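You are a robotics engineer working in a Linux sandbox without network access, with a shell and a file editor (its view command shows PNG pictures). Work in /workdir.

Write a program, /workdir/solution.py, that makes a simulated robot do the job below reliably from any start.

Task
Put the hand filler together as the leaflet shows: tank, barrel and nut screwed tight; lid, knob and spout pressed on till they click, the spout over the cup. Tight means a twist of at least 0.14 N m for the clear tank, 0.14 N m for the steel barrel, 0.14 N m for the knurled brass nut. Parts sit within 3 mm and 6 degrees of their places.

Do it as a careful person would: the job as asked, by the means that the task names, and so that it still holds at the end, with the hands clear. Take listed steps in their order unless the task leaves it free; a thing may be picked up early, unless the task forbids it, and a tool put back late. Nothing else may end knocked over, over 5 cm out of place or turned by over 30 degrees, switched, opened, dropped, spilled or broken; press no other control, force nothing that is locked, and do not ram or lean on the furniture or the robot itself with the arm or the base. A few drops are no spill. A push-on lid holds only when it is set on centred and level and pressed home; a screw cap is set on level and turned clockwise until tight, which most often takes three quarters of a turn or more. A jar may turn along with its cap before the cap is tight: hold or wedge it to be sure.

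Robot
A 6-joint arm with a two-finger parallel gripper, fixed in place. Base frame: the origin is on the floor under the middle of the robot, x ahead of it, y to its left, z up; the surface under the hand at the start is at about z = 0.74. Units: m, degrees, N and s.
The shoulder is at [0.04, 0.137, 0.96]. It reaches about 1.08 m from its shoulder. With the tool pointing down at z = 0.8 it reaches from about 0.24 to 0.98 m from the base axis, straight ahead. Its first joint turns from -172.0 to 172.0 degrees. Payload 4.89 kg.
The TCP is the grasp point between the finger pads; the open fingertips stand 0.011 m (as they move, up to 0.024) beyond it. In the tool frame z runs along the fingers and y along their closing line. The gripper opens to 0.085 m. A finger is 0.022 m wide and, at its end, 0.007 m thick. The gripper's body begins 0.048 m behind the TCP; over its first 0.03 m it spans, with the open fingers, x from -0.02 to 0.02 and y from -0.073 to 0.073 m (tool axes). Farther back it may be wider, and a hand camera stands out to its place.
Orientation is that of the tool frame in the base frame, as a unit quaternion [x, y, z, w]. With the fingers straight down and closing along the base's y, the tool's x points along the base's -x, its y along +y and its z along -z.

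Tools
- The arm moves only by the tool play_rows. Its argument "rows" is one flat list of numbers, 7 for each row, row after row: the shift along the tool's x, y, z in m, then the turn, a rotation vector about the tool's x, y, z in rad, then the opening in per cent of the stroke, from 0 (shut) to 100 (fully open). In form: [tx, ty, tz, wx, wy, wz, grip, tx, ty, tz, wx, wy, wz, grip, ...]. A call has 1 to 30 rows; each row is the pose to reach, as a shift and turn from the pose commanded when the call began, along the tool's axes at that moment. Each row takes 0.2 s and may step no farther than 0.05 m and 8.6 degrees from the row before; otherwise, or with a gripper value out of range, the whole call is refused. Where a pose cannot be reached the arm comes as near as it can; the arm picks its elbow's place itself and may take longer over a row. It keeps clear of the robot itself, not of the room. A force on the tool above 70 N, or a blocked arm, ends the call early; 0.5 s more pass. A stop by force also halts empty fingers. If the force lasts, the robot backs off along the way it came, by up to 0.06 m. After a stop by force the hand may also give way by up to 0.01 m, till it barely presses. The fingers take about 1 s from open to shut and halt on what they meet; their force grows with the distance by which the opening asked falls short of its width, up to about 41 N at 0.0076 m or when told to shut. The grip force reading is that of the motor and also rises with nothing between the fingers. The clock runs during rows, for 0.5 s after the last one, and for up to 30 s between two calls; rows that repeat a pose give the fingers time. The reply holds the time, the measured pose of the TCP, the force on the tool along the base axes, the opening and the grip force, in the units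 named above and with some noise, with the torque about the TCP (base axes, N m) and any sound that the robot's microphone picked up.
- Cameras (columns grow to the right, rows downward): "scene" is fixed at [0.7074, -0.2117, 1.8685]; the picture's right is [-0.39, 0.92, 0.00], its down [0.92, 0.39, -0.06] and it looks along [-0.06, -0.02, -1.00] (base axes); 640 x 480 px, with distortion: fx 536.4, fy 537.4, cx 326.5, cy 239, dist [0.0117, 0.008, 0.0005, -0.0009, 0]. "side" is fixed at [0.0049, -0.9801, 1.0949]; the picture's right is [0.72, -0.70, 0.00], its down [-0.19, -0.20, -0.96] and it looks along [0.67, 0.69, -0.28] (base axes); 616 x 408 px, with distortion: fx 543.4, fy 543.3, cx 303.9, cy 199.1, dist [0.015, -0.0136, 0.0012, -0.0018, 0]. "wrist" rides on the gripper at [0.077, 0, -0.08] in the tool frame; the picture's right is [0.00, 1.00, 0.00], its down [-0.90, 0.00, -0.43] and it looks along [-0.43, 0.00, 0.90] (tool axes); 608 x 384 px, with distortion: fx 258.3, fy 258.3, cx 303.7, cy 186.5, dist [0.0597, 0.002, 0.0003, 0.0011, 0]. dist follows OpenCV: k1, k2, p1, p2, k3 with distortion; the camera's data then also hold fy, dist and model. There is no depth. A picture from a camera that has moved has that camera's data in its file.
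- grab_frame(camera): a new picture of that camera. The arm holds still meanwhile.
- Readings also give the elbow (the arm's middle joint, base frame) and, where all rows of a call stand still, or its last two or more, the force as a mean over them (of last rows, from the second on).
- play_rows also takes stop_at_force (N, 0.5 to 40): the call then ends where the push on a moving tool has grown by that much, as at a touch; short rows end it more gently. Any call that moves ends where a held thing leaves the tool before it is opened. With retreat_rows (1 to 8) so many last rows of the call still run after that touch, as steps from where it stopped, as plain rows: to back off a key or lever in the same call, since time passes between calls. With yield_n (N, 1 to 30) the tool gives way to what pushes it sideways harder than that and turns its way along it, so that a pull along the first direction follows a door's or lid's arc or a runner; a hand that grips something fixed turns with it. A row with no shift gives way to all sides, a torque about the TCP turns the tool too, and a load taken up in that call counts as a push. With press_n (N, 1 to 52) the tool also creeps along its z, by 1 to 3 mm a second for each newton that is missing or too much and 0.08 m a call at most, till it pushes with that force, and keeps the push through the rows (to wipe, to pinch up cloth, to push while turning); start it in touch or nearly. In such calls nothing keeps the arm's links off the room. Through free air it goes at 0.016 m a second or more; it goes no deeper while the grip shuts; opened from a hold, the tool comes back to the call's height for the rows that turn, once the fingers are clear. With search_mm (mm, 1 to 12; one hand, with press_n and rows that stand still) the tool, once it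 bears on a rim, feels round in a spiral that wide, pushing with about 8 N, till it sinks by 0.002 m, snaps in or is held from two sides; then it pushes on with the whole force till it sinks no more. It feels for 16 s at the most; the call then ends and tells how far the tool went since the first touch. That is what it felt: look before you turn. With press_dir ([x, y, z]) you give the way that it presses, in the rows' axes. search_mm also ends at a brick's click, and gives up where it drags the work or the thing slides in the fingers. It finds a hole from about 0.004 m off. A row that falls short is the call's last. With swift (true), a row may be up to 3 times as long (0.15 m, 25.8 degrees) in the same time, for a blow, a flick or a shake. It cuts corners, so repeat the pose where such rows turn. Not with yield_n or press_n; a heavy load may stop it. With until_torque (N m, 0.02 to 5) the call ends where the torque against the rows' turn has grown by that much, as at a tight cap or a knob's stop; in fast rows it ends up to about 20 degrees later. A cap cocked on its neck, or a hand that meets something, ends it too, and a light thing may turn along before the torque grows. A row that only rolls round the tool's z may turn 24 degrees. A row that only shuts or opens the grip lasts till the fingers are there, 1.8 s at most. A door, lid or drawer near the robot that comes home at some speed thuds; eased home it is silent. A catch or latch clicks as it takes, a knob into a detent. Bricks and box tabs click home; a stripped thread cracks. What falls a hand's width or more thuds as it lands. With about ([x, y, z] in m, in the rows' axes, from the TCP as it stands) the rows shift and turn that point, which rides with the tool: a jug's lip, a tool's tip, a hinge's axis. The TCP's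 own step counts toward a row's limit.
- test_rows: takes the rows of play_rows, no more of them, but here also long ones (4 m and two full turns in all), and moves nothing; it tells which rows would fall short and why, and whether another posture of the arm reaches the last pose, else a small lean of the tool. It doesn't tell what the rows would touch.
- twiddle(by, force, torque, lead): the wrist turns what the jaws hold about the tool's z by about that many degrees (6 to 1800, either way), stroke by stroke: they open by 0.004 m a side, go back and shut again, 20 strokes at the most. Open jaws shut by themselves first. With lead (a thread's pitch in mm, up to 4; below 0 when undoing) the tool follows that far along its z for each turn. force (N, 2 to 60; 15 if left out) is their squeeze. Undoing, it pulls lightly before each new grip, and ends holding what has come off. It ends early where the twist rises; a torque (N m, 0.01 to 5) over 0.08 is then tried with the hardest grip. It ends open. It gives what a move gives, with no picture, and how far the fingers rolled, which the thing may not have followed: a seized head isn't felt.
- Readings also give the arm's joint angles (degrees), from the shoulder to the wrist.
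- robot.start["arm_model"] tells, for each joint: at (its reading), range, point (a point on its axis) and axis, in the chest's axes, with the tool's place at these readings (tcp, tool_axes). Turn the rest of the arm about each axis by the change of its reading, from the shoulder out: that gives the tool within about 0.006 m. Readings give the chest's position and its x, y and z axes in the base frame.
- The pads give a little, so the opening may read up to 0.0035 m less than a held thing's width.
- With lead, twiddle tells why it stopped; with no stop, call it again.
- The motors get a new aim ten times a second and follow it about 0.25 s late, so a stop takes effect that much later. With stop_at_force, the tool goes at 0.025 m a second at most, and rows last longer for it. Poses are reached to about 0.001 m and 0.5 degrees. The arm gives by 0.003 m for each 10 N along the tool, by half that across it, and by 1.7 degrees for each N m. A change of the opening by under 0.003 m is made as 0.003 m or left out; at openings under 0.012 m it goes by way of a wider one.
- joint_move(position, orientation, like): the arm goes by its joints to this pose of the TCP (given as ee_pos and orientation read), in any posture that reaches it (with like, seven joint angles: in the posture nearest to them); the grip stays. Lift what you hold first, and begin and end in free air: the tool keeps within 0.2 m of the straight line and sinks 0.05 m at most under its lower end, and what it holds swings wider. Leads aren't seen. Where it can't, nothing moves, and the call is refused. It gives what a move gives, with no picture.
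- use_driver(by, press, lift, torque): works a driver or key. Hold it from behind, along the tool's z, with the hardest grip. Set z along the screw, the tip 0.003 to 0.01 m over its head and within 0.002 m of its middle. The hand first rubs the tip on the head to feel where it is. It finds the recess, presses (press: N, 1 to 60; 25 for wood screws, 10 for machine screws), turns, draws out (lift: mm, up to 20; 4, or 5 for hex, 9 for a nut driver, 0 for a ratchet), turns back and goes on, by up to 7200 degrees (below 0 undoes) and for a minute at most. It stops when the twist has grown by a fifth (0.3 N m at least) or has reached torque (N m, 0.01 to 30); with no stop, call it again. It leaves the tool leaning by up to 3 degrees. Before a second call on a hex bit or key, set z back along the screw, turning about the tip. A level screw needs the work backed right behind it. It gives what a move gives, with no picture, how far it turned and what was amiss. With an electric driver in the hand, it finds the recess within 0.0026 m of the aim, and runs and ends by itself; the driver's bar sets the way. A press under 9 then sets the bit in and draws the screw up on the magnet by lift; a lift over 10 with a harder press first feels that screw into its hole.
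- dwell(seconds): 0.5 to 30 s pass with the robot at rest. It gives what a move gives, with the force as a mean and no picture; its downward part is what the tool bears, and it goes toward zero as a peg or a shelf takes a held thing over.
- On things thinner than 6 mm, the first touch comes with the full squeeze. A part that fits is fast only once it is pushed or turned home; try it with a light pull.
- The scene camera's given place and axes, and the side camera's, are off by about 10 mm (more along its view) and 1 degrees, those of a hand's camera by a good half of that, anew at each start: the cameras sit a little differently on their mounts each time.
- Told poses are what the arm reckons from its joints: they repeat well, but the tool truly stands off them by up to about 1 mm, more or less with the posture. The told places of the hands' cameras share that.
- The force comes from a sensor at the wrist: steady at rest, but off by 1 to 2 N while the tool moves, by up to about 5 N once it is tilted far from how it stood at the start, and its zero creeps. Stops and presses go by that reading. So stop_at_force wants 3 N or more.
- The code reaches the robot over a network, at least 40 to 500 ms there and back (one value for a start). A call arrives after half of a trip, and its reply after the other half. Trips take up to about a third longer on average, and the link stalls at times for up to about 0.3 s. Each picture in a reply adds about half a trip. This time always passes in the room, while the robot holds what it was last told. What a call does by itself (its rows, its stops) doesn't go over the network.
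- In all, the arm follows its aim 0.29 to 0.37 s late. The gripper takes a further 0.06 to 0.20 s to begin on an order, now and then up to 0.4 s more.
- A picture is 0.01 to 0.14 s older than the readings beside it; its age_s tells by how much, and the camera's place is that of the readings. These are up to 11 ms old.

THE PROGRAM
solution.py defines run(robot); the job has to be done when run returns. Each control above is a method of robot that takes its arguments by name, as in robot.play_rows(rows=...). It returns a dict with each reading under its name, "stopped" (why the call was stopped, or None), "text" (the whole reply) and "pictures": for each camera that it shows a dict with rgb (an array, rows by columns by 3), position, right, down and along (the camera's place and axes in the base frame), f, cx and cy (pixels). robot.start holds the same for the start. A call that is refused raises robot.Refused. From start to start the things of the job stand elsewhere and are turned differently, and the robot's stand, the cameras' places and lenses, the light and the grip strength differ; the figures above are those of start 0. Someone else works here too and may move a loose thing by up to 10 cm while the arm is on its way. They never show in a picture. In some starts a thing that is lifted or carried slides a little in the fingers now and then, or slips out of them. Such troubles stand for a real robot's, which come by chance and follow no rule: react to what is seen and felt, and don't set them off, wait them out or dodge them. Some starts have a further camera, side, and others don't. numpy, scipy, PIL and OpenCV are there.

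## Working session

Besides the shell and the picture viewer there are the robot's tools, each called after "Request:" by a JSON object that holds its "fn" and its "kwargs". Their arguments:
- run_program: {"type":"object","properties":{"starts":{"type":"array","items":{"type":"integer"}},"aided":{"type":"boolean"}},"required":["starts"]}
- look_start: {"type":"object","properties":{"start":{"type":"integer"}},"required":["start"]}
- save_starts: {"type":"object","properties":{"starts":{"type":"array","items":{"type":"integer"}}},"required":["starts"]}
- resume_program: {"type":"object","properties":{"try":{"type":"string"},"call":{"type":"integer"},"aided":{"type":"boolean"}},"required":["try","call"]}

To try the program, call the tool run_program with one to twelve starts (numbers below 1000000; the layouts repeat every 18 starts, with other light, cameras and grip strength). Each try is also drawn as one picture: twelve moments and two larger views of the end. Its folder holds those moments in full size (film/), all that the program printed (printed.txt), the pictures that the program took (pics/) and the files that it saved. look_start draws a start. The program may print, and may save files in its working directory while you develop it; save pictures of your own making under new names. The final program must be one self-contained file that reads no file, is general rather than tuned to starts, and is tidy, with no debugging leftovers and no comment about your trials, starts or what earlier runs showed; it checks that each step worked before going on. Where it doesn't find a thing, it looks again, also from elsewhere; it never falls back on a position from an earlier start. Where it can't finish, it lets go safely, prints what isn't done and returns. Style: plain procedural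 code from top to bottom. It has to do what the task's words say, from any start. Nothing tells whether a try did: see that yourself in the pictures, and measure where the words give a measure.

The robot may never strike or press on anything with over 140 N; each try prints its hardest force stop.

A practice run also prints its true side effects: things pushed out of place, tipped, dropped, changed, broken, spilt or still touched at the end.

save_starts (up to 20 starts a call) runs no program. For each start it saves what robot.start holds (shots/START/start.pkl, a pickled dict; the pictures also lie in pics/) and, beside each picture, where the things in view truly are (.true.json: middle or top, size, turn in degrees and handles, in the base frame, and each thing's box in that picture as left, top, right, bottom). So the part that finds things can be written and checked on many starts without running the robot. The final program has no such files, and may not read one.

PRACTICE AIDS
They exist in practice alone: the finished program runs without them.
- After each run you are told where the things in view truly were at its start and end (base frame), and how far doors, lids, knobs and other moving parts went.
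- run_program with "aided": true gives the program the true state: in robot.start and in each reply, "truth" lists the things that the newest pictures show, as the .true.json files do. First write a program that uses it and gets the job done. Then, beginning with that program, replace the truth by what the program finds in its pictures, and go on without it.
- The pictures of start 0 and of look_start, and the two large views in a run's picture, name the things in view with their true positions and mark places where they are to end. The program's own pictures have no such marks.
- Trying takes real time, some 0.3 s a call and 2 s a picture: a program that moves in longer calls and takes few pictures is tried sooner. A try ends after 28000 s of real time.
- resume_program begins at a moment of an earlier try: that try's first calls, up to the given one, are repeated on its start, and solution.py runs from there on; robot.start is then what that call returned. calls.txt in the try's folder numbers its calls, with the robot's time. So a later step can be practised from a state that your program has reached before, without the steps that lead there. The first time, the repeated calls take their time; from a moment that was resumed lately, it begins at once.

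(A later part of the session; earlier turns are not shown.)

```bash
cd /workdir && cat src/f_motion.py; cat t21.py; cat bld.sh; ls runs | tail -40
```

```text
# ---------------------------------------------------------------- moving and looking

class Trouble(Exception):
    """A step did not work; it is worth another look and another try."""


class Stuck(Exception):
    """The job cannot be finished."""


hand = dict(
    robot=None,
    tool=None,    # the measured pose of the TCP
    gap=OPEN,     # the measured opening
    asked=OPEN,   # the opening asked for
    force=None,
    held=None,    # the name of the part in the fingers,
    hold=None,    # the tool's pose in that part's frame,
    width=None,   # and the opening that it kept when it was taken
)


def note(reply):
    """Takes in the readings of a reply, and notices when the held part is lost."""
    hand['tool'] = pose(reply['ee_pos'], Rotation.from_quat(reply['orientation']).as_matrix())
    hand['gap'], hand['force'] = reply['finger_gap'], np.array(reply['force'])
    if hand['held']:
        name = hand['held']
        world['parts'][name] = hand['tool'] @ inv(hand['hold'])
        if hand['gap'] < hand['width'] - 0.005:
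            hand['held'] = None
            world['parts'][name] = grounded(name, world['parts'][name])
            raise Trouble(f'the {name} left the fingers')
    return reply


def play(path, **options):
    """Moves the tool through poses in the base frame."""
    steps = inv(hand['tool']) @ np.array(path)
    grip = np.full(len(steps), hand['asked'] / OPEN * 100)
    rows = np.c_[steps[:, :3, 3], Rotation.from_matrix(steps[:, :3, :3]).as_rotvec(), grip]
    return note(hand['robot'].play_rows(rows=rows.ravel().tolist(), **options))


def set_grip(gap):
    hand['asked'] = min(gap, OPEN)
    return play([hand['tool']] * 2)


def straight(goal, step=0.01, **options):
    """Moves along a straight line; returns whether the tool was stopped on the way."""
    while True:
        start = hand['tool']
        shift, turn = goal[:3, 3] - start[:3, 3], Rotation.from_matrix(start[:3, :3].T @ goal[:3, :3]).as_rotvec()
        n = int(max(np.linalg.norm(shift) / step, np.degrees(np.linalg.norm(turn)) / 5)) + 1
        path = [shifted(start, shift * k / n) @ nudge(np.r_[0, 0, 0, turn * k / n]) for k in range(1, min(n, 28) + 1)]
        if play(path + path[-1:], **options)['stopped']:
            return True
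        if n <= 28 or np.linalg.norm(hand['tool'][:3, 3] - path[-1][:3, 3]) > 0.003:
            return False


def load():
    """The surface of the held part, in the tool frame."""
    return put(inv(hand['hold']), PARTS[hand['held']]['skin']) if hand['held'] else np.zeros((0, 3))


def travel(goal, gap=None):
    """Takes the tool, and what it holds, along a free path to the goal.

    The fingers go to the given gap on the way or, where there is no room for that, afterwards."""
    on_the_way = gap is not None and clearance(hand['tool'][None], gap, solids())[0] >= 0.01
    if on_the_way:
        hand['asked'] = gap
    width = gap if on_the_way else hand['gap']
    path = route(hand['tool'], goal, width, solids((hand['held'],)), load(), 0.022 if hand['held'] else 0.04)
    if path is None:
        world['shunned'].append(goal)
        raise Trouble('no free path')
    for rows in np.array_split(path, len(path) // 25 + 1):
        stopped = play([*rows, rows[-1]])['stopped']
        if stopped or np.abs(hand['tool'] - rows[-1])[:3].max(0) @ [0.1, 0, 0.1, 1] > 0.012:
            world['shunned'].append(goal)
            raise Trouble(f'the arm did not get there: {stopped}')
    if gap is not None and not on_the_way:
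        set_grip(gap)


def look():
    picture = hand['robot'].grab_frame(camera='wrist')['pictures']['wrist']
    return make_view(picture, hand['tool'], hand['gap'])


def look_down(p, far):
    """A picture straight down on a place from so far above it."""
    T = np.array([aimed(p, bearing(p)[0] + yaw, 25.5, 0, far) for yaw in (-90, -60, -30, 0, 30, 60, 90, 135, -135)])
    travel(T[np.argmax(np.minimum(clearance(T, OPEN, solids()), 0.025))], OPEN)
    return look()


def overview(azimuth, reach):
    return look_down(place_at(azimuth, reach), 0.38)


def close_looks(X, without, slant=30):
    """Two close pictures of the points X, from different sides."""
    views = []
    for _ in range(2):
        T = viewpoint(hand['tool'], X, without, views[0]['eye'] if views else None, slant)
        if T is None:
            break
        travel(T, OPEN)
        views.append(look())
    return views
from dev.off import *
def desc(p):
    if not p: return None
    T=p['part']@p['hold']; U=p['target']@p['hold']; G=p['hold']
    return 'merit %.1f slant %.0f w %.0f tilt %.0f>%.0f side %.1f r %.2f tgt %.0f'%(p['merit'],angle(G[:3,2],-UP),p['width']*1000,angle(T[:3,2],-UP),angle(U[:3,2],-UP),(p['gap']-p['width'])*500,bearing(T[:3,3])[1],angle(p['target'][:3,2],UP))
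def W(d,*ns):
    d=glob.glob('runs/%s*'%d)[0]; world.update(pk(d+'/v%03d.pkl'%ns[-1])['world']); return [load(d+'/v%03d.pkl'%n) for n in ns]
if __name__=='__main__':
  W('026_start115',35); print(desc(plan_standing('barrel')))
  vs=W('026_start111',116,117); T,s=study(vs,'knob',world['parts']['knob']); print(s,angle(T[:3,2],UP)); world['parts']['knob']=T
  p=plan_standing('knob'); print(desc(p)); world['parts']['knob']=p['target']; print(desc(plan_standing('knob')))
  vs=W('026_start114',72,73); G=world['parts']['piston']; print(study(vs,'piston',G)[1],[study(vs,'piston',T)[1] for T,_ in candidates(vs,'piston',G[:3,3],0.12)[:2]])
  vs=W('026_start109',119,120); print(study(vs,'spout',world['parts']['spout'])[1])
  O={**pk('o0.pkl'),**pk('o1.pkl')}; reset(); world.update(O['/workdir/runs/008_start49']); world['parts']={'spout':world['parts']['spout']}; print(desc(plan_standing('spout')))
  # every part, in every resting pose, in the open
  W('026_start108',16)
  for n in PARTS:
    for turn in resting(n):
        world['parts']={n:pose(place_at(-45,0.55))@spin(40)@turn}; msg=''
        for k in range(4):
            if plan_fitting(n): msg+=' FIT'; break
            p=plan_standing(n)
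            if not p: msg+=' NONE'; break
            msg+=' >%.0f (%.0f)'%(angle(p['target'][:3,2],UP),p['merit']); world['parts'][n]=p['target']
        print(n,'%.0f'%angle(turn[:3,2],UP),msg,end=' | ')
    print()
#!/bin/sh
# ./bld.sh        -> sol.py (plain) and solution.py (with dev hooks);  ./bld.sh final -> plain solution.py
cd /workdir; cat src/[a-z]_*.py > sol.py
if [ "$1" = final ]; then cp sol.py solution.py; else cat sol.py dev/hooks.py > solution.py; fi
030_start114
030_start115
030_start126
030_start128
030_start131
030_start136
030_start138
031_start144
031_start145
031_start146
031_start147
031_start148
031_start149
032_start200
032_start201
032_start202
032_start203
032_start204
032_start205
032_start206
032_start207
032_start208
032_start209
032_start210
032_start211
033_start212
033_start213
033_start214
033_start215
033_start216
033_start217
033_start230
033_start231
033_start232
033_start233
033_start234
033_start235
034_start217
035_start217
036_start217
```

```bash
cd /workdir && cat src/g_job.py
```

```text
# ---------------------------------------------------------------- knowing where things are

EASIEST_FIRST = ('cup', 'lid', 'strainer', 'ring', 'nut', 'knob', 'blue valve', 'yellow valve', 'spout', 'tank',
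                 'barrel', 'piston', 'spring')


def find_foot(azimuth):
    """Looks for the foot, first at the given bearing and then to either side."""
    for turn in (0, 22, -22, 44, -44, 66, -66):
        views = [overview(azimuth + turn, 0.67)]
        T, score = find_fixture(views, 'foot', place_at(azimuth + turn, 0.66), 0.2, np.arange(0, 360, 6))
        if score > 0.2:
            views.append(overview(bearing(T[:3, 3])[0] + 9, bearing(T[:3, 3])[1]))
            T, score = find_fixture(views[1:], 'foot', place_at(*bearing(T[:3, 3])), 0.03, np.arange(0, 360, 6))
        if score > 0.25:
            return T
    raise Trouble('the foot was not found')


def sweep(reach, shift=0):
    """Pictures of the table along an arc to both sides of the foot."""
    azimuth = bearing(world['fixtures']['foot'][:3, 3])[0]
    azimuths = azimuth + shift + np.linspace(35, -50, 8)
    if bearing(hand['tool'][:3, 3])[0] < azimuth - 8:
        azimuths = azimuths[::-1]
    return [overview(a, reach) for a in azimuths]


def find_leaflet(views):
    azimuth, reach = bearing(world['fixtures']['foot'][:3, 3])
    p = place_at(azimuth + 5, reach + 0.16)
    near = sorted(views, key=lambda view: abs(bearing(view['eye'])[0] - azimuth))[:4]
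    world['fixtures']['leaflet'] = find_fixture(near, 'leaflet', p, 0.16, azimuth - 90 + np.arange(-45, 45, 3))[0]


def find_boards(views):
    azimuth = bearing(world['fixtures']['foot'][:3, 3])[0]
    for name, side in (('parts board', 29), ('fittings board', -21)):
        p = place_at(azimuth + side, 0.7)
        near = sorted(views, key=lambda view: np.linalg.norm(view['eye'] - p))[:3]
        T, score = find_fixture(near, name, p, 0.28, np.arange(0, 360, 4))
        world['fixtures'].pop(name, None)
        if score > 0.2:
            world['fixtures'][name] = T


def find_parts(views):
    """Notes where the loose parts lie, and returns all likely places of each."""
    before, foot = world['parts'], world['fixtures']['foot']
    world['parts'] = {name: before[name] for name in world['fitted']}
    places = {}
    for name in EASIEST_FIRST:
        if name not in world['fitted']:
            expected = [before[name]] if name in before else []
            if name == 'piston' and 'fittings board' in world['fixtures']:
                expected.append(world['fixtures']['fittings board'] @ pose(PISTON_HOLDER))
            found = candidates(views, name, foot[:3, 3], 0.76, expected)
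            places[name] = [T for T, score in found if score > 0.5 * FOUND]
            if places[name]:
                world['parts'][name] = places[name][0]
    return places


def move_foot(T):
    """Notes a new pose of the foot, and of all that is fitted to it."""
    for name in world['fitted']:
        world['parts'][name] = T @ inv(world['fixtures']['foot']) @ world['parts'][name]
    world['fixtures']['foot'] = T


def check_fixture(views, name):
    """Fits the foot or a board anew; returns whether it is still about where it was."""
    T = world['fixtures'][name]
    others = solids_near(T[:3, 3], 0.25, tuple(FIXTURES))
    T, score = fit(views, FIXTURES[name], T, [0.002, 0.002, 0.001, 0, 0, 0.01], others=others)
    if score > 0.22 and name == 'foot':
        move_foot(T)
    elif score > 0.22:
        world['fixtures'][name] = T
    return score > 0.22


def first_survey(azimuth):
    """Finds the foot, calibrates the wrist camera on it, and notes where everything lies."""
    world.update(mount=np.eye(4), fixtures={}, edge=None)
    world['fixtures']['foot'] = find_foot(azimuth)
    views = sweep(0.68)
    learn_table(views)
    find_leaflet(views)
    foot = world['fixtures']['foot'][:3, 3] + 0.026 * UP
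    close = []
    for turn in (0, 20, -20):
        for yaw, pitch, far in ((-110, 0, 0.25), (-35, -10, 0.22), (35, 20, 0.27), (110, 0, 0.22)):
            T = aimed(foot, bearing(foot)[0] + yaw + turn, pitch, 0, far)
            if clearance(T[None], OPEN, solids())[0] > 0.03:
                travel(T, OPEN)
                close.append(look())
        if len(close) > 2 and calibrate(close + showing(views, foot, 2)):
            break
    else:
        raise Trouble('the camera could not be calibrated')
    views = [place_view(view) for view in views]
    find_leaflet(views)
    find_boards(views)
    find_parts(views)


def get_bearings(start):
    """Surveys the table, beginning where the fixed camera is aimed, and from further aside if that fails."""
    scene = start['pictures']['scene']
    eye, along = np.array(scene['position']), np.array(scene['along'])
    azimuth = bearing(eye + along * (TABLE - eye[2]) / along[2])[0]
    for aside in (0, 8, -8):
        try:
            return first_survey(azimuth + aside)
        except Trouble as trouble:
            print(f'survey: {trouble}')
    raise Stuck('the table could not be surveyed')


def survey(round_=0):
    """Looks over the whole table again, each round from elsewhere."""
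    views = sweep((0.68, 0.52, 0.74)[round_ % 3], (0, -3, 5)[round_ % 3])
    foot = world['fixtures']['foot'][:3, 3]
    near = sorted(views, key=lambda view: np.linalg.norm(view['eye'] - foot))[:3]
    if not check_fixture(near, 'foot'):
        T, score = find_fixture(near, 'foot', np.r_[foot[:2], TABLE], 0.14, np.arange(0, 360, 5))
        if score > 0.25:
            move_foot(T)
    find_boards(views)
    return find_parts(views)


def spring_inside():
    """Whether a look straight down the barrel shows the spring's top coil."""
    view = look_down(put(seat_of('barrel'), UP * PARTS['barrel']['height']), 0.14)
    check_fixture([view], 'foot')
    around = np.array([0.007 * spin(a)[:3, 0] for a in range(0, 360, 15)])
    coil = put(seat_of('spring'), around + UP * PARTS['spring']['height'])
    return vote([view], coil, PARTS['spring']['tint'], (0.05, 1.5)).mean() > 0.25


def check_surroundings(views, name, p):
    """Fits anew what stands near the part at p; returns whether all of it was still there."""
    settled = True
    for other, T in list(world['fixtures'].items()):
        close = distance(standing(FIXTURES[other], T)[0], p[None])[0] < 0.06
        if (other == 'foot') if at_seat(name) else (close and other != 'leaflet'):
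            settled &= check_fixture(views, other)
    for other, T in list(world['parts'].items()):
        close = np.linalg.norm(put(T, PARTS[other]['skin']) - p, axis=1).min() < 0.07
        if close and other != name and other not in world['fitted']:
            T, score = study(views, other, T)
            if score > 0.7 * FOUND:
                world['parts'][other] = T
            else:
                settled = False
    return settled


def examine(name, guess, least=FOUND):
    """Looks closely at a part. Returns whether it was there, and whether all around it was as expected."""
    P = PARTS[name]
    world['parts'][name] = guess
    if name == 'spring' and at_seat(name) and spring_inside():
        return True, True
    p = put(guess, P['middle'])
    views = close_looks(put(guess, P['skin'][::5]), (name,))
    if not views:
        del world['parts'][name]
        return False, True
    settled = check_surroundings(views, name, p)
    T, score = study(views, name, guess)
    if score < (least if at_seat(name, T=T) else 1.5 * FOUND):
        others = [study(views, name, T) for T, _ in candidates(views, name, p, 0.12)[:2]]
        T, score = max([(T, score)] + [f for f in others if f[1] > 1.3 * score], key=lambda f: f[1])
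    if score < least:
        del world['parts'][name]
        return False, settled
    world['parts'][name] = T
    if np.linalg.norm(put(T, P['middle']) - p) > 0.04:
        return examine(name, T, least)
    if abs(T[2, 2]) > 0.999 and abs(grounded(name, T) - T)[2, 3] < 0.003 and name != 'piston' and not at_seat(name):
        world['parts'][name] = grounded(name, T)
    return True, settled


def locate(name):
    """Finds the exact pose of a part, searching the table if it is not where it was."""
    if name in world['parts'] and all(examine(name, world['parts'][name])):
        return
    for round_ in range(3):
        known = [world['parts'][name]] if name in world['parts'] else []
        for guess in (known + survey(round_)[name])[:3]:
            if examine(name, guess, FOUND * 0.8 ** round_)[0]:
                return
        if examine(name, seat_of(name))[0]:
            return
    raise Stuck(f'the {name} was not found')


# ---------------------------------------------------------------- handling the parts

def doubt(name):
    """Trusts a fit of the part at this place less from now on."""
    world['doubted'].append((name, put(world['parts'][name], PARTS[name]['middle'])))


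def pick(name, plan, lift=LIFT):
    """Takes a part with the planned grasp, after a last look at it."""
    P, G = PARTS[name], plan['hold']
    travel(plan['part'] @ G @ pose(-UP * APPROACH), plan['gap'])
    view = look()
    sideways, others = np.array([1, 1, 0.3, 0, 0, 0]) * MM, solids_near(put(plan['part'], P['middle']), 0.09, (name,))
    T, score = fit(as_solid([view], name), P['body'], plan['part'], sideways, (3, 2, 1.5, 1.5), P['middle'], others)
    if score < 0.125 and covered(others, put(T, P['skin']), view['eye']) < 0.7:
        world['shunned'].append(T @ G)
        raise Trouble(f'the {name} is not where it was')
    straight(T @ G @ pose(-UP * 0.02))
    straight(T @ G, 0.004, stop_at_force=5)
    if np.linalg.norm(hand['tool'][:3, 3] - (T @ G)[:3, 3]) > 0.002:
        world['shunned'].append(T @ G)
        raise Trouble(f'the fingers met something on the way to the {name}')
    set_grip(0)
    if not -0.0035 < hand['gap'] - plan['width'] < 0.0015:
        world['shunned'].append(T @ G)
        doubt(name)
        set_grip(max(plan['gap'], hand['gap'] + 0.005))
        raise Trouble(f'the fingers did not close on the {name} as they should')
    hand.update(held=name, hold=G, width=hand['gap'], asked=0)
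    if lift:
        straight(shifted(hand['tool'], UP * lift), 0.008)


def let_go(opening=0.006):
    """Opens the fingers a little and draws them back."""
    hand['held'] = None
    set_grip(hand['gap'] + opening + MM)
    back_off()


def back_off():
    """Draws the fingers straight back or, where the arm cannot do that, up."""
    for back in (APPROACH, 0.02):
        goal = hand['tool'] @ pose(-UP * back)
        if inverse(goal)[1][0]:
            return straight(goal)
    return straight(shifted(hand['tool'], UP * 0.02))


def lower(goal):
    """Lowers the held part to the goal, or till it touches; returns how far it stays above the goal."""
    if not straight(goal, 0.002, stop_at_force=4) and hand['tool'][2, 3] > goal[2, 3] + 0.0025:
        world['shunned'].append(goal)
        raise Trouble('the arm did not get down')
    return hand['tool'][2, 3] - goal[2, 3]


def set_down(target):
    """Puts the held part down on the table."""
    name = hand['held']
    travel(shifted(target @ hand['hold'], UP * 0.02))
    straight(shifted(target @ hand['hold'], UP * 0.008))
    if lower(shifted(target @ hand['hold'], -UP * 0.006)) < 0.0005:
        lower(shifted(hand['tool'], -UP * 0.01))
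    let_go(0.012)
    world['parts'][name] = target


def aim_at_seat(name, target):
    """Brings the held part just over the mouth of its seat; returns the tool's pose at the target."""
    P, in_foot = PARTS[name], inv(world['fixtures']['foot']) @ target
    rise = UP * (P['mouth'] + 0.004 - in_foot[2, 3])
    if name in ('nut', 'ring', 'knob'):
        rod = UP * PARTS['piston']['height']
        rise[:2] = (put(world['parts']['piston'], rod) - put(seat_of('piston'), rod))[:2]
    travel(shifted(target @ hand['hold'], rise + UP * 0.012))
    if not check_fixture([look()], 'foot'):
        recover()
        survey()
        raise Trouble('the foot is not where it was')
    goal = world['fixtures']['foot'] @ in_foot @ hand['hold']
    straight(shifted(goal, rise))
    return goal


def insert(name, target):
    """Lowers the held part into its seat with a light touch. On a rim, it gives way and feels for the opening."""
    P = PARTS[name]
    goal = aim_at_seat(name, target)
    over, down = hand['tool'], list(-hand['tool'][2, :3])
    allowed = dict(set=0.0025, sink=0.004, press=0.0045, screw=0.0105)[P['fastening']]
    deepest = shifted(goal, -UP * 0.003 * (P['fastening'] != 'sink'))
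    inside = None
    for _ in range(6):
        lower(deepest)
        touch = hand['tool'][2, 3]
        if touch - goal[2, 3] < allowed:
            return
        play([hand['tool']] * 10, press_n=4, yield_n=1.5, press_dir=down)
        if touch - hand['tool'][2, 3] < 0.002:
            if inside is not None:
                break
            inside = 'it sank' in (play([hand['tool']] * 10, press_n=8, search_mm=4, press_dir=down)['stopped'] or '')
        if hand['tool'][2, 3] - goal[2, 3] < allowed:
            return
        deepest = shifted(hand['tool'], UP * (deepest[2, 3] - hand['tool'][2, 3]))
    if inside:
        return
    straight(shifted(hand['tool'], UP * 0.002))
    clear = shifted(hand['tool'], UP * (over[2, 3] + 0.012 - hand['tool'][2, 3]))
    if not straight(clear, 0.003, stop_at_force=8):
        raise Trouble(f'the {name} did not go into its seat')


def press_home(hardest=30):
    """Pushes straight down, a little at a time, till it clicks; returns whether it did."""
    start, clicked = hand['tool'], False
    for _ in range(16):
        reply = play([shifted(hand['tool'], -UP * 0.0012)] * 3)
        if clicked or hand['force'][2] > hardest or start[2, 3] - hand['tool'][2, 3] > 0.008:
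            break
        clicked = 'heard' in reply['text']
    clicked |= 'heard' in reply['text']
    play([shifted(hand['tool'], UP * 0.0003 * max(hand['force'][2], 0))] * 2)
    return clicked


def screw_tight():
    """Turns the held part till its twist is well over what the task asks; returns whether it got there."""
    name, hand['held'] = hand['held'], None
    for _ in range(2):
        reply = note(hand['robot'].twiddle(by=1200, force=20, torque=0.2, lead=3))
        hand['asked'] = hand['gap']
        if reply['stopped'] and 'twist' in reply['stopped']:
            break
    world['parts'][name] = seat_of(name)
    back_off()
    return bool(reply['stopped']) and 'torque asked' in reply['stopped']


def press_from_above(name):
    """Presses a part that sits on its seat home with the shut fingertips."""
    top = put(world['parts'][name], UP * (PARTS[name]['height'] + tip_reach(0)))
    T = np.array([pose(top) @ facing(bearing(top)[0] + yaw) for yaw in range(-90, 91, 30)])
    T = T[np.argmax(clearance(T, 0, solids((name,))) - 1e-5 * effort(T, hand['tool']))]
    travel(shifted(T, UP * 0.02), 0)
    lower(shifted(T, -UP * 0.004))
    press_home(45)
    back_off()


def move_aside(name):
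    """Moves a part to a free spot, upright if it can; returns whether there was a way to."""
    plan = plan_standing(name)
    if plan:
        pick(name, plan)
        set_down(plan['target'])
    return bool(plan)


def make_room(name):
    """Moves the nearest loose part that keeps the fingers from this one."""
    X = put(world['parts'][name], PARTS[name]['skin'])
    gaps = {other: min(distance(solid, X).min() for solid in standing(PARTS[other]['body'], T))
            for other, T in world['parts'].items() if other != name and other not in world['fitted']}
    for other in sorted(gaps, key=gaps.get):
        if gaps[other] < 0.06:
            locate(other)
            if move_aside(other):
                return
    doubt(name)
    raise Trouble(f'there is no way to take the {name}')


def recover():
    """After a step that failed: puts down what is held, and gets the fingers clear."""
    if hand['held']:
        name = hand['held']
        T = world['parts'][name]
        X = put(pose(R=T[:3, :3]), PARTS[name]['skin'])
        set_down(pose(free_spot(name) - UP * X[:, 2].min(), T[:3, :3]))
    elif clearance(hand['tool'][None], hand['gap'], solids())[0] < 0.015:
        back_off()


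def fit_part(name):
    """Works on one part till a look shows it fast in its seat."""
    P, fast, world['shunned'] = PARTS[name], False, []
    for _ in range(20):
        try:
            recover()
            locate(name)
            if at_seat(name, 0.0022) and (fast or P['fastening'] in ('set', 'sink')):
                world['fitted'].append(name)
                return
            if at_seat(name) and P['fastening'] == 'press':
                press_from_above(name)
                fast = True
                continue
            plan = plan_fitting(name)
            if plan is None:
                if not move_aside(name):
                    make_room(name)
                continue
            started = P['fastening'] in ('screw', 'press') and at_seat(name, any_way=True)
            pick(name, plan, 0 if started else LIFT)
            if not started:
                insert(name, plan['target'])
            elif not P['round']:
                straight(shifted(plan['target'], UP * (plan['part'] - plan['target'])[2, 3]) @ plan['hold'])
            if P['fastening'] == 'screw':
                fast = screw_tight()
            else:
                fast = P['fastening'] == 'press' and press_home()
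                let_go()
                world['parts'][name] = seat_of(name)
        except Trouble as trouble:
            print(f'{name}: {trouble}')
    raise Stuck(f'the {name} could not be fitted')


def clear_hand():
    """Puts down whatever is still held, and lifts the hand clear of the work."""
    try:
        recover()
    except Trouble:
        if hand['held']:
            straight(shifted(hand['tool'], UP * (TABLE - hand['tool'][2, 3])), stop_at_force=4)
            let_go()
    straight(shifted(hand['tool'], UP * 0.06), 0.03)


def run(robot):
    """Does the whole job."""
    hand['robot'] = robot
    note(robot.start)
    try:
        get_bearings(robot.start)
        for name in PARTS:
            fit_part(name)
            print(f'{name}: fitted')
        world['fitted'].remove('cup')  # the one part that still stands loose gets a last look
        fit_part('cup')
        print('The hand filler is together.')
    except Exception as reason:
        print(f'Stopped: {reason}. Not done:', ', '.join(name for name in PARTS if name not in world['fitted']))
    try:
        clear_hand()
    except (Trouble, robot.Refused) as reason:
        print(f'The hand could not be lifted clear: {reason}')
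```

```bash
cd /workdir && ls runs/034_start217 runs/035_start217 runs/036_start217 | head -80; tail -20 runs/036_start217/printed.txt | cut -c1-250; cat dev/off.py; cat dev/hooks.py; cat res.py; cat dev/trace.py; cat meas.py
```

```text
runs/034_start217:
calls.txt
film
film.png
printed.txt
solution.py

runs/035_start217:
calls.txt
film
film.png
log.txt
p001.pkl
p003.pkl
p005.pkl
p007.pkl
p009.pkl
p011.pkl
p013.pkl
p015.pkl
p017.pkl
p019.pkl
p021.pkl
p022.pkl
p024.pkl
p026.pkl
p028.pkl
p030.pkl
p032.pkl
p034.pkl
p036.pkl
p037.pkl
p038.pkl
p039.pkl
p040.pkl
p042.pkl
p043.pkl
p044.pkl
p045.pkl
p046.pkl
p048.pkl
p050.pkl
p052.pkl
p054.pkl
p056.pkl
p057.pkl
p058.pkl
p059.pkl
p060.pkl
p062.pkl
p063.pkl
p064.pkl
p065.pkl
p066.pkl
p068.pkl
p070.pkl
pics
printed.txt
solution.py
v001.pkl
v002.pkl
v003.pkl
v004.pkl
v005.pkl
v006.pkl
v007.pkl
v008.pkl
v009.pkl
v010.pkl
v011.pkl
v012.pkl
v013.pkl
v014.pkl
v015.pkl
v016.pkl
v017.pkl
v018.pkl
v019.pkl
v020.pkl
v021.pkl
clock: 168.1
ee_pos: [0.0072, 0.3824, 0.8123]
orientation: [-0.265, 0.885, 0.112, 0.366]
force: [-0.1, 1.0, -1.1]
wrist_torque: [-0.02, -0.01, -0.07]
finger_gap: 0.0149
grasp_force: 24.1
joint angles: [101.5, 27.1, 0.0, 148.1, 195.9, 130.8, 60.3]
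elbow: [0.0151, 0.188, 1.339]
joints allow a turn about the tool's z of: [110.0, -230.0]
chest position: [0.0001, -0.0001, 0.96]
chest axes: [[1.0, 0.0, 0.0], [0.0, 1.0, 0.0], [0.0, 0.0, 1.0]]
[('yellow valve', [0.022, 0.392, 0.792], 90), ('blue valve', [0.3, 0.618, 0.792], 0), ('filler parts board', [0.015, 0.583, 0.749], 0)]
import sys,glob,pickle,time; sys.path[:0]=['/workdir']
from sol import *
import sol
from mont import mont,pk
np.set_printoptions(precision=4,suppress=True,linewidth=200)
TN={'blue valve':'blue valve','yellow valve':'yellow valve','barrel':'steel barrel','tank':'clear tank','spring':'brass spring','strainer':'green strainer','piston':'piston','lid':'black tank lid','nut':'knurled brass nut','ring':'red stop ring','knob':'black palm knob','cup':'orange drip cup','spout':'white spout','foot':'filler foot','parts board':'filler parts board','fittings board':'filler fittings board','leaflet':'hand filler leaflet'}
def load(f):
    d=pk(f)
    if d['rgb'].ndim<3: d['rgb']=cv2.imdecode(d['rgb'],1)
    v=make_view(d,pose(d['p'],d['R']),d['gap']); v['truth']={t['name']:t for t in d.get('truth') or []}; v['name']=f; v['d']=d; return v
def reset(): world.update(mount=np.eye(4),fixtures={},parts={},fitted=[],shunned=[],doubted=[],table=None,edge=None)
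def draw(v,things,scale=1.5,box=None,gamma=0.8):
    im=(255*(v['image'][:,:,::-1]/255)**gamma).astype(np.uint8); x0=y0=0
    if box is not None:
        uv=project(v,box)[0]; x0,y0=np.clip(uv.min(0)-14,0,[590,370]).astype(int); x1,y1=np.maximum(uv.max(0)+14,[x0+10,y0+10]).astype(int); im=im[y0:y1,x0:x1]; scale=scale/max(im.shape[:2])
    im=cv2.resize(im,None,fx=scale,fy=scale,interpolation=cv2.INTER_CUBIC)
    for body,T in things:
        X=put(T,outline(body,put(inv(T),v['eye']))[0]); X=X[in_sight(v,X)]
        for u in (project(v,X)[0]-[x0,y0]+0.5)*scale-0.5: cv2.circle(im,tuple((u*16).astype(int).tolist()),10,(255,0,255),-1,cv2.LINE_AA,4)
    return im
def things(): return [(FIXTURES[n],T) for n,T in world['fixtures'].items()]+[(PARTS[n]['body'],T) for n,T in world['parts'].items()]
def centre(n,T): return put(T,np.array([0,-0.0255 if n=='spout' else 0,PARTS[n]['height']/2]))
def yaw(T): return np.degrees(np.arctan2(T[1,0],T[0,0]))
wrap=lambda a:(a+180)%360-180
RUNS=sorted(glob.glob('/workdir/runs/00[678]_*'))


# ---------------------------------------------------------------- DEV hooks
import pickle, time, sys, traceback
np.set_printoptions(precision=1, suppress=True, linewidth=220)
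TN={'blue valve':'blue valve','yellow valve':'yellow valve','barrel':'steel barrel','tank':'clear tank','spring':'brass spring','strainer':'green strainer','piston':'piston','lid':'black tank lid','nut':'knurled brass nut','ring':'red stop ring','knob':'black palm knob','cup':'orange drip cup','spout':'white spout','foot':'filler foot','parts board':'filler parts board','fittings board':'filler fittings board','leaflet':'hand filler leaflet'}
DEV=dict(truth={},n=0,calls=0,clock=0,depth=0,last=None)
LOG=open('log.txt','w')
def dlog(*a): _print('%4d %5.0f'%(DEV['calls'],DEV['clock']),' '*DEV['depth'],*a,flush=True,file=LOG)
import builtins; _print=builtins.print
def print(*a):
    dlog('>>',*a)
    if str(a[0]).startswith('Stopped') and not isinstance(sys.exc_info()[1],Stuck): _print(traceback.format_exc()[-1500:])
    if not str(a[0]).endswith('fitted'): _print(*a)
def terr(n,T=None):
    t=DEV['truth'].get(TN[n])
    if T is None: T=world['parts'].get(n) if n in PARTS else world['fixtures'].get(n)
    if t is None or T is None: return ''
    if n in PARTS: return 'err %s lean %.0f/%s'%((put(T,np.array([0,-0.0255 if n=='spout' else 0,PARTS[n]['height']/2]))-t['centre'])*1000,angle(T[:3,2],UP),t.get('tilt'))
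    return 'err %s'%((T[:3,3]-[*t['centre'][:2],.74])*1000)
class Spy:
    def __init__(s,r): s.r=r; s.start=r.start; s.Refused=r.Refused
    def __getattr__(s,k):
        def f(**kw):
            r=getattr(s.r,k)(**kw); DEV['calls']+=1; DEV['clock']=r.get('clock',DEV['clock']); DEV['last']=r
            if k=='grab_frame':
                DEV['truth']={t['name']:t for t in r.get('truth') or []}; DEV['n']+=1
                d=dict(r['pictures']['wrist'],p=hand['tool'][:3,3],R=hand['tool'][:3,:3],gap=hand['gap'],truth=r.get('truth'),world=world,held=hand['held'],hold=hand['hold'],call=DEV['calls'])
                d['rgb']=cv2.imencode('.png',d['rgb'])[1]
                pickle.dump(d,open('v%03d.pkl'%DEV['n'],'wb'))
            else:
                h=[l for l in r['text'].split('\n') if l.startswith('heard')]
                if r['stopped'] or h or k=='twiddle' or 'press_n' in kw: dlog('~',k,(r['stopped'] or '').replace('the force on the tool changed by as much as was asked','touch').split(';')[0][:110],h or '','F',np.array(r['force']),'gap %.1f'%(r['finger_gap']*1000),r.get('fingers rolled',''),r.get('the tool went since the first touch',''),'z %.1f'%(r['ee_pos'][2]*1000) if 'press_n' in kw else '')
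            return r
        return f
def wrap_(fn,after=None,before=None):
    f=globals()[fn]
    def g(*a,**k):
        if before:
            m=before(*a,**k)
            if m is not None: dlog(fn,m)
        DEV['depth']+=bool(before); t=time.process_time()
        try: r=f(*a,**k)
        finally: DEV['depth']-=bool(before)
        if after:
            m=after(r,*a,**k)
            if m is not None: dlog(fn,'->',m,'(%.0fs)'%(time.process_time()-t) if time.process_time()-t>6 else '')
        return r
    globals()[fn]=g
def pdesc(p):
    if not p: return 'None'
    T=p['part']@p['hold']; U=p['target']@p['hold']; G=p['hold']
    return 'merit %.1f slant %.0f tilt %.0f>%.0f side %.1f tipz %.1f r %.2f tgt lean %.0f'%(p['merit'],angle(G[:3,2],-UP),angle(T[:3,2],-UP),angle(U[:3,2],-UP),(p['gap']-p['width'])*500,put(G,UP*tip_reach(p['width']))[2]*1000,bearing(T[:3,3])[1],angle(p['target'][:3,2],UP))
wrap_('find_fixture',lambda r,v,n,*a:'%s %.2f %s'%(n,r[1],terr(n,r[0])))
wrap_('calibrate',lambda r,v:'%.2f n=%d %s'%(r,len(v),terr('foot')))
wrap_('find_parts',lambda r,v:' '.join('%s:%d'%(n,len(p)) for n,p in r.items()))
wrap_('study',lambda r,v,n,g:'%s %.2f %s v%d'%(n,r[1],terr(n,r[0]),DEV['n']))
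wrap_('survey',None,lambda *a:a)
wrap_('fit_part',None,lambda n:n)
wrap_('locate',lambda r,n:'off seat %s'%((inv(seat_of(n))@world['parts'][n])[:3,3]*1000) if np.linalg.norm((seat_of(n)-world['parts'][n])[:2,3])<.03 else None)
wrap_('plan_fitting',lambda r,n:pdesc(r))
wrap_('plan_standing',lambda r,n:pdesc(r))
wrap_('pick',lambda r,n,*a:'gap %.1f F %s'%(hand['gap']*1000,hand['force']))
wrap_('lower',lambda r,g:'left %.1f F %s'%(r*1000,hand['force']))
wrap_('press_home',lambda r,*a:'%s F %s'%(r,hand['force']))
wrap_('spring_inside',lambda r:r)
wrap_('press_from_above',lambda r,n:r,lambda n:n)
_fit=fit
def fit(views,body,T,loose,*a,**k):
    r=_fit(views,body,T,loose,*a,**k); DEV['fit']=r[1]; DEV.setdefault('fits',[]).append(r[1])
    if sys._getframe(1).f_code.co_name=='pick': dlog('prelook %.2f shift %s'%(r[1],(r[0]-T)[:3,3]*1000),terr(sys._getframe(1).f_locals['name'],r[0]),'v%d'%DEV['n'])
    return r
_cf=check_fixture
def check_fixture(v,n,*a):
    T=world['fixtures'][n]; r=_cf(v,n,*a); dlog('check',n,'%.2f'%DEV['fit'],'shift',(world['fixtures'][n]-T)[:3,3]*1000,terr(n)); return r
wrap_('aim_at_seat',lambda r,n,t:DEV.get('held'))
_lk=look
def look():
    v=_lk()
    if hand['held']: DEV['held']='hold '+terr(hand['held'])+' v%d'%DEV['n']
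    return v
_run=run
def run(robot):
    try: _run(Spy(robot))
    except Exception: print(traceback.format_exc()[-1500:])
    print('END calls',DEV['calls'],'clock',DEV['clock'],'cpu %.0f'%time.process_time(),'fitted',len(world['fitted']))
"""res.py RUNPREFIX vN [extra.py] : solution.py that resumes just after picture N of that run; prints the call number"""
import sys,glob,pickle,base64,os
d=glob.glob('/workdir/runs/%s*'%sys.argv[1])[0]; v=pickle.load(open('%s/v%03d.pkl'%(d,int(sys.argv[2])),'rb'))
os.system('./bld.sh')
st=base64.b64encode(pickle.dumps({k:v[k] for k in ('world','held','hold','gap','call')})).decode()
open('solution.py','a').write('''
import base64
def get_bearings(start):
    st=pickle.loads(base64.b64decode(%r)); world.update(st['world']); DEV['calls']=st['call']
    hand.update(held=st['held'],hold=st['hold'],width=st['gap'],asked=0 if st['held'] else st['gap'])
    note(hand['robot'].dwell(seconds=0.5)); extra()
def extra(): pass
_fp=fit_part
def fit_part(n):
    if n not in world['fitted']: _fp(n)
_note=note
def note(r): return _note(r) if 'ee_pos' in r else r
'''%st+(open(sys.argv[3]).read() if len(sys.argv)>3 else ''))
print(os.path.basename(d),'call',v['call'],'fitted',v['world']['fitted'],'held',v['held'])

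# ---- DEV: log every path, stop after a part
_play=play
def play(path,**o):
    a=hand['tool'].copy()
    try: return _play(path,**o)
    finally:
        P=np.array(path); e=np.linalg.norm(hand['tool'][:3,3]-P[-1][:3,3])*1000
        pickle.dump(dict(a=a,path=P,b=hand['tool'],world=world,hand={k:v for k,v in hand.items() if k!='robot'},text=DEV['last']['text']),open('p%03d.pkl'%DEV['calls'],'wb'))
        dlog('play n=%d z %.0f min %.0f end %.0f got %.0f miss %.1f'%(len(P),a[2,3]*1e3,P[:,2,3].min()*1e3,P[-1,2,3]*1e3,hand['tool'][2,3]*1e3,e),DEV['last'].get('joint angles'))
_fp=fit_part
def fit_part(n):
    if n=='barrel': raise Stuck('dev stop')
    _fp(n)
"""Rows: start | foot x y yaw | xyz of yellow blue strainer spring piston ring cup tank lid barrel nut knob spout | spout yaw"""
import sys, numpy as np
from sol import PARTS, spin, pose, put
N=['yellow valve','blue valve','strainer','spring','piston','ring','cup','tank','lid','barrel','nut','knob','spout']
for l in open(sys.argv[1]):
    v=[float(x) for x in l.split()]; F=pose([v[1]/1e3,v[2]/1e3,.74])@spin(v[3]); X=np.array(v[4:43]).reshape(13,3)/1e3
    E=np.array([X[k]-put(F,PARTS[n]['seat']+[0,-0.0255*(n=='spout'),PARTS[n]['height']/2]) for k,n in enumerate(N)])*1e3
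    d=np.linalg.norm(E,axis=1); print(int(v[0]),'worst %.1f mm (%s), worst height %.1f mm, spout turned %+.0f deg'%(d.max(),N[d.argmax()],abs(E[:,2]).max(),(v[43]-v[3]+180)%360-180))
```

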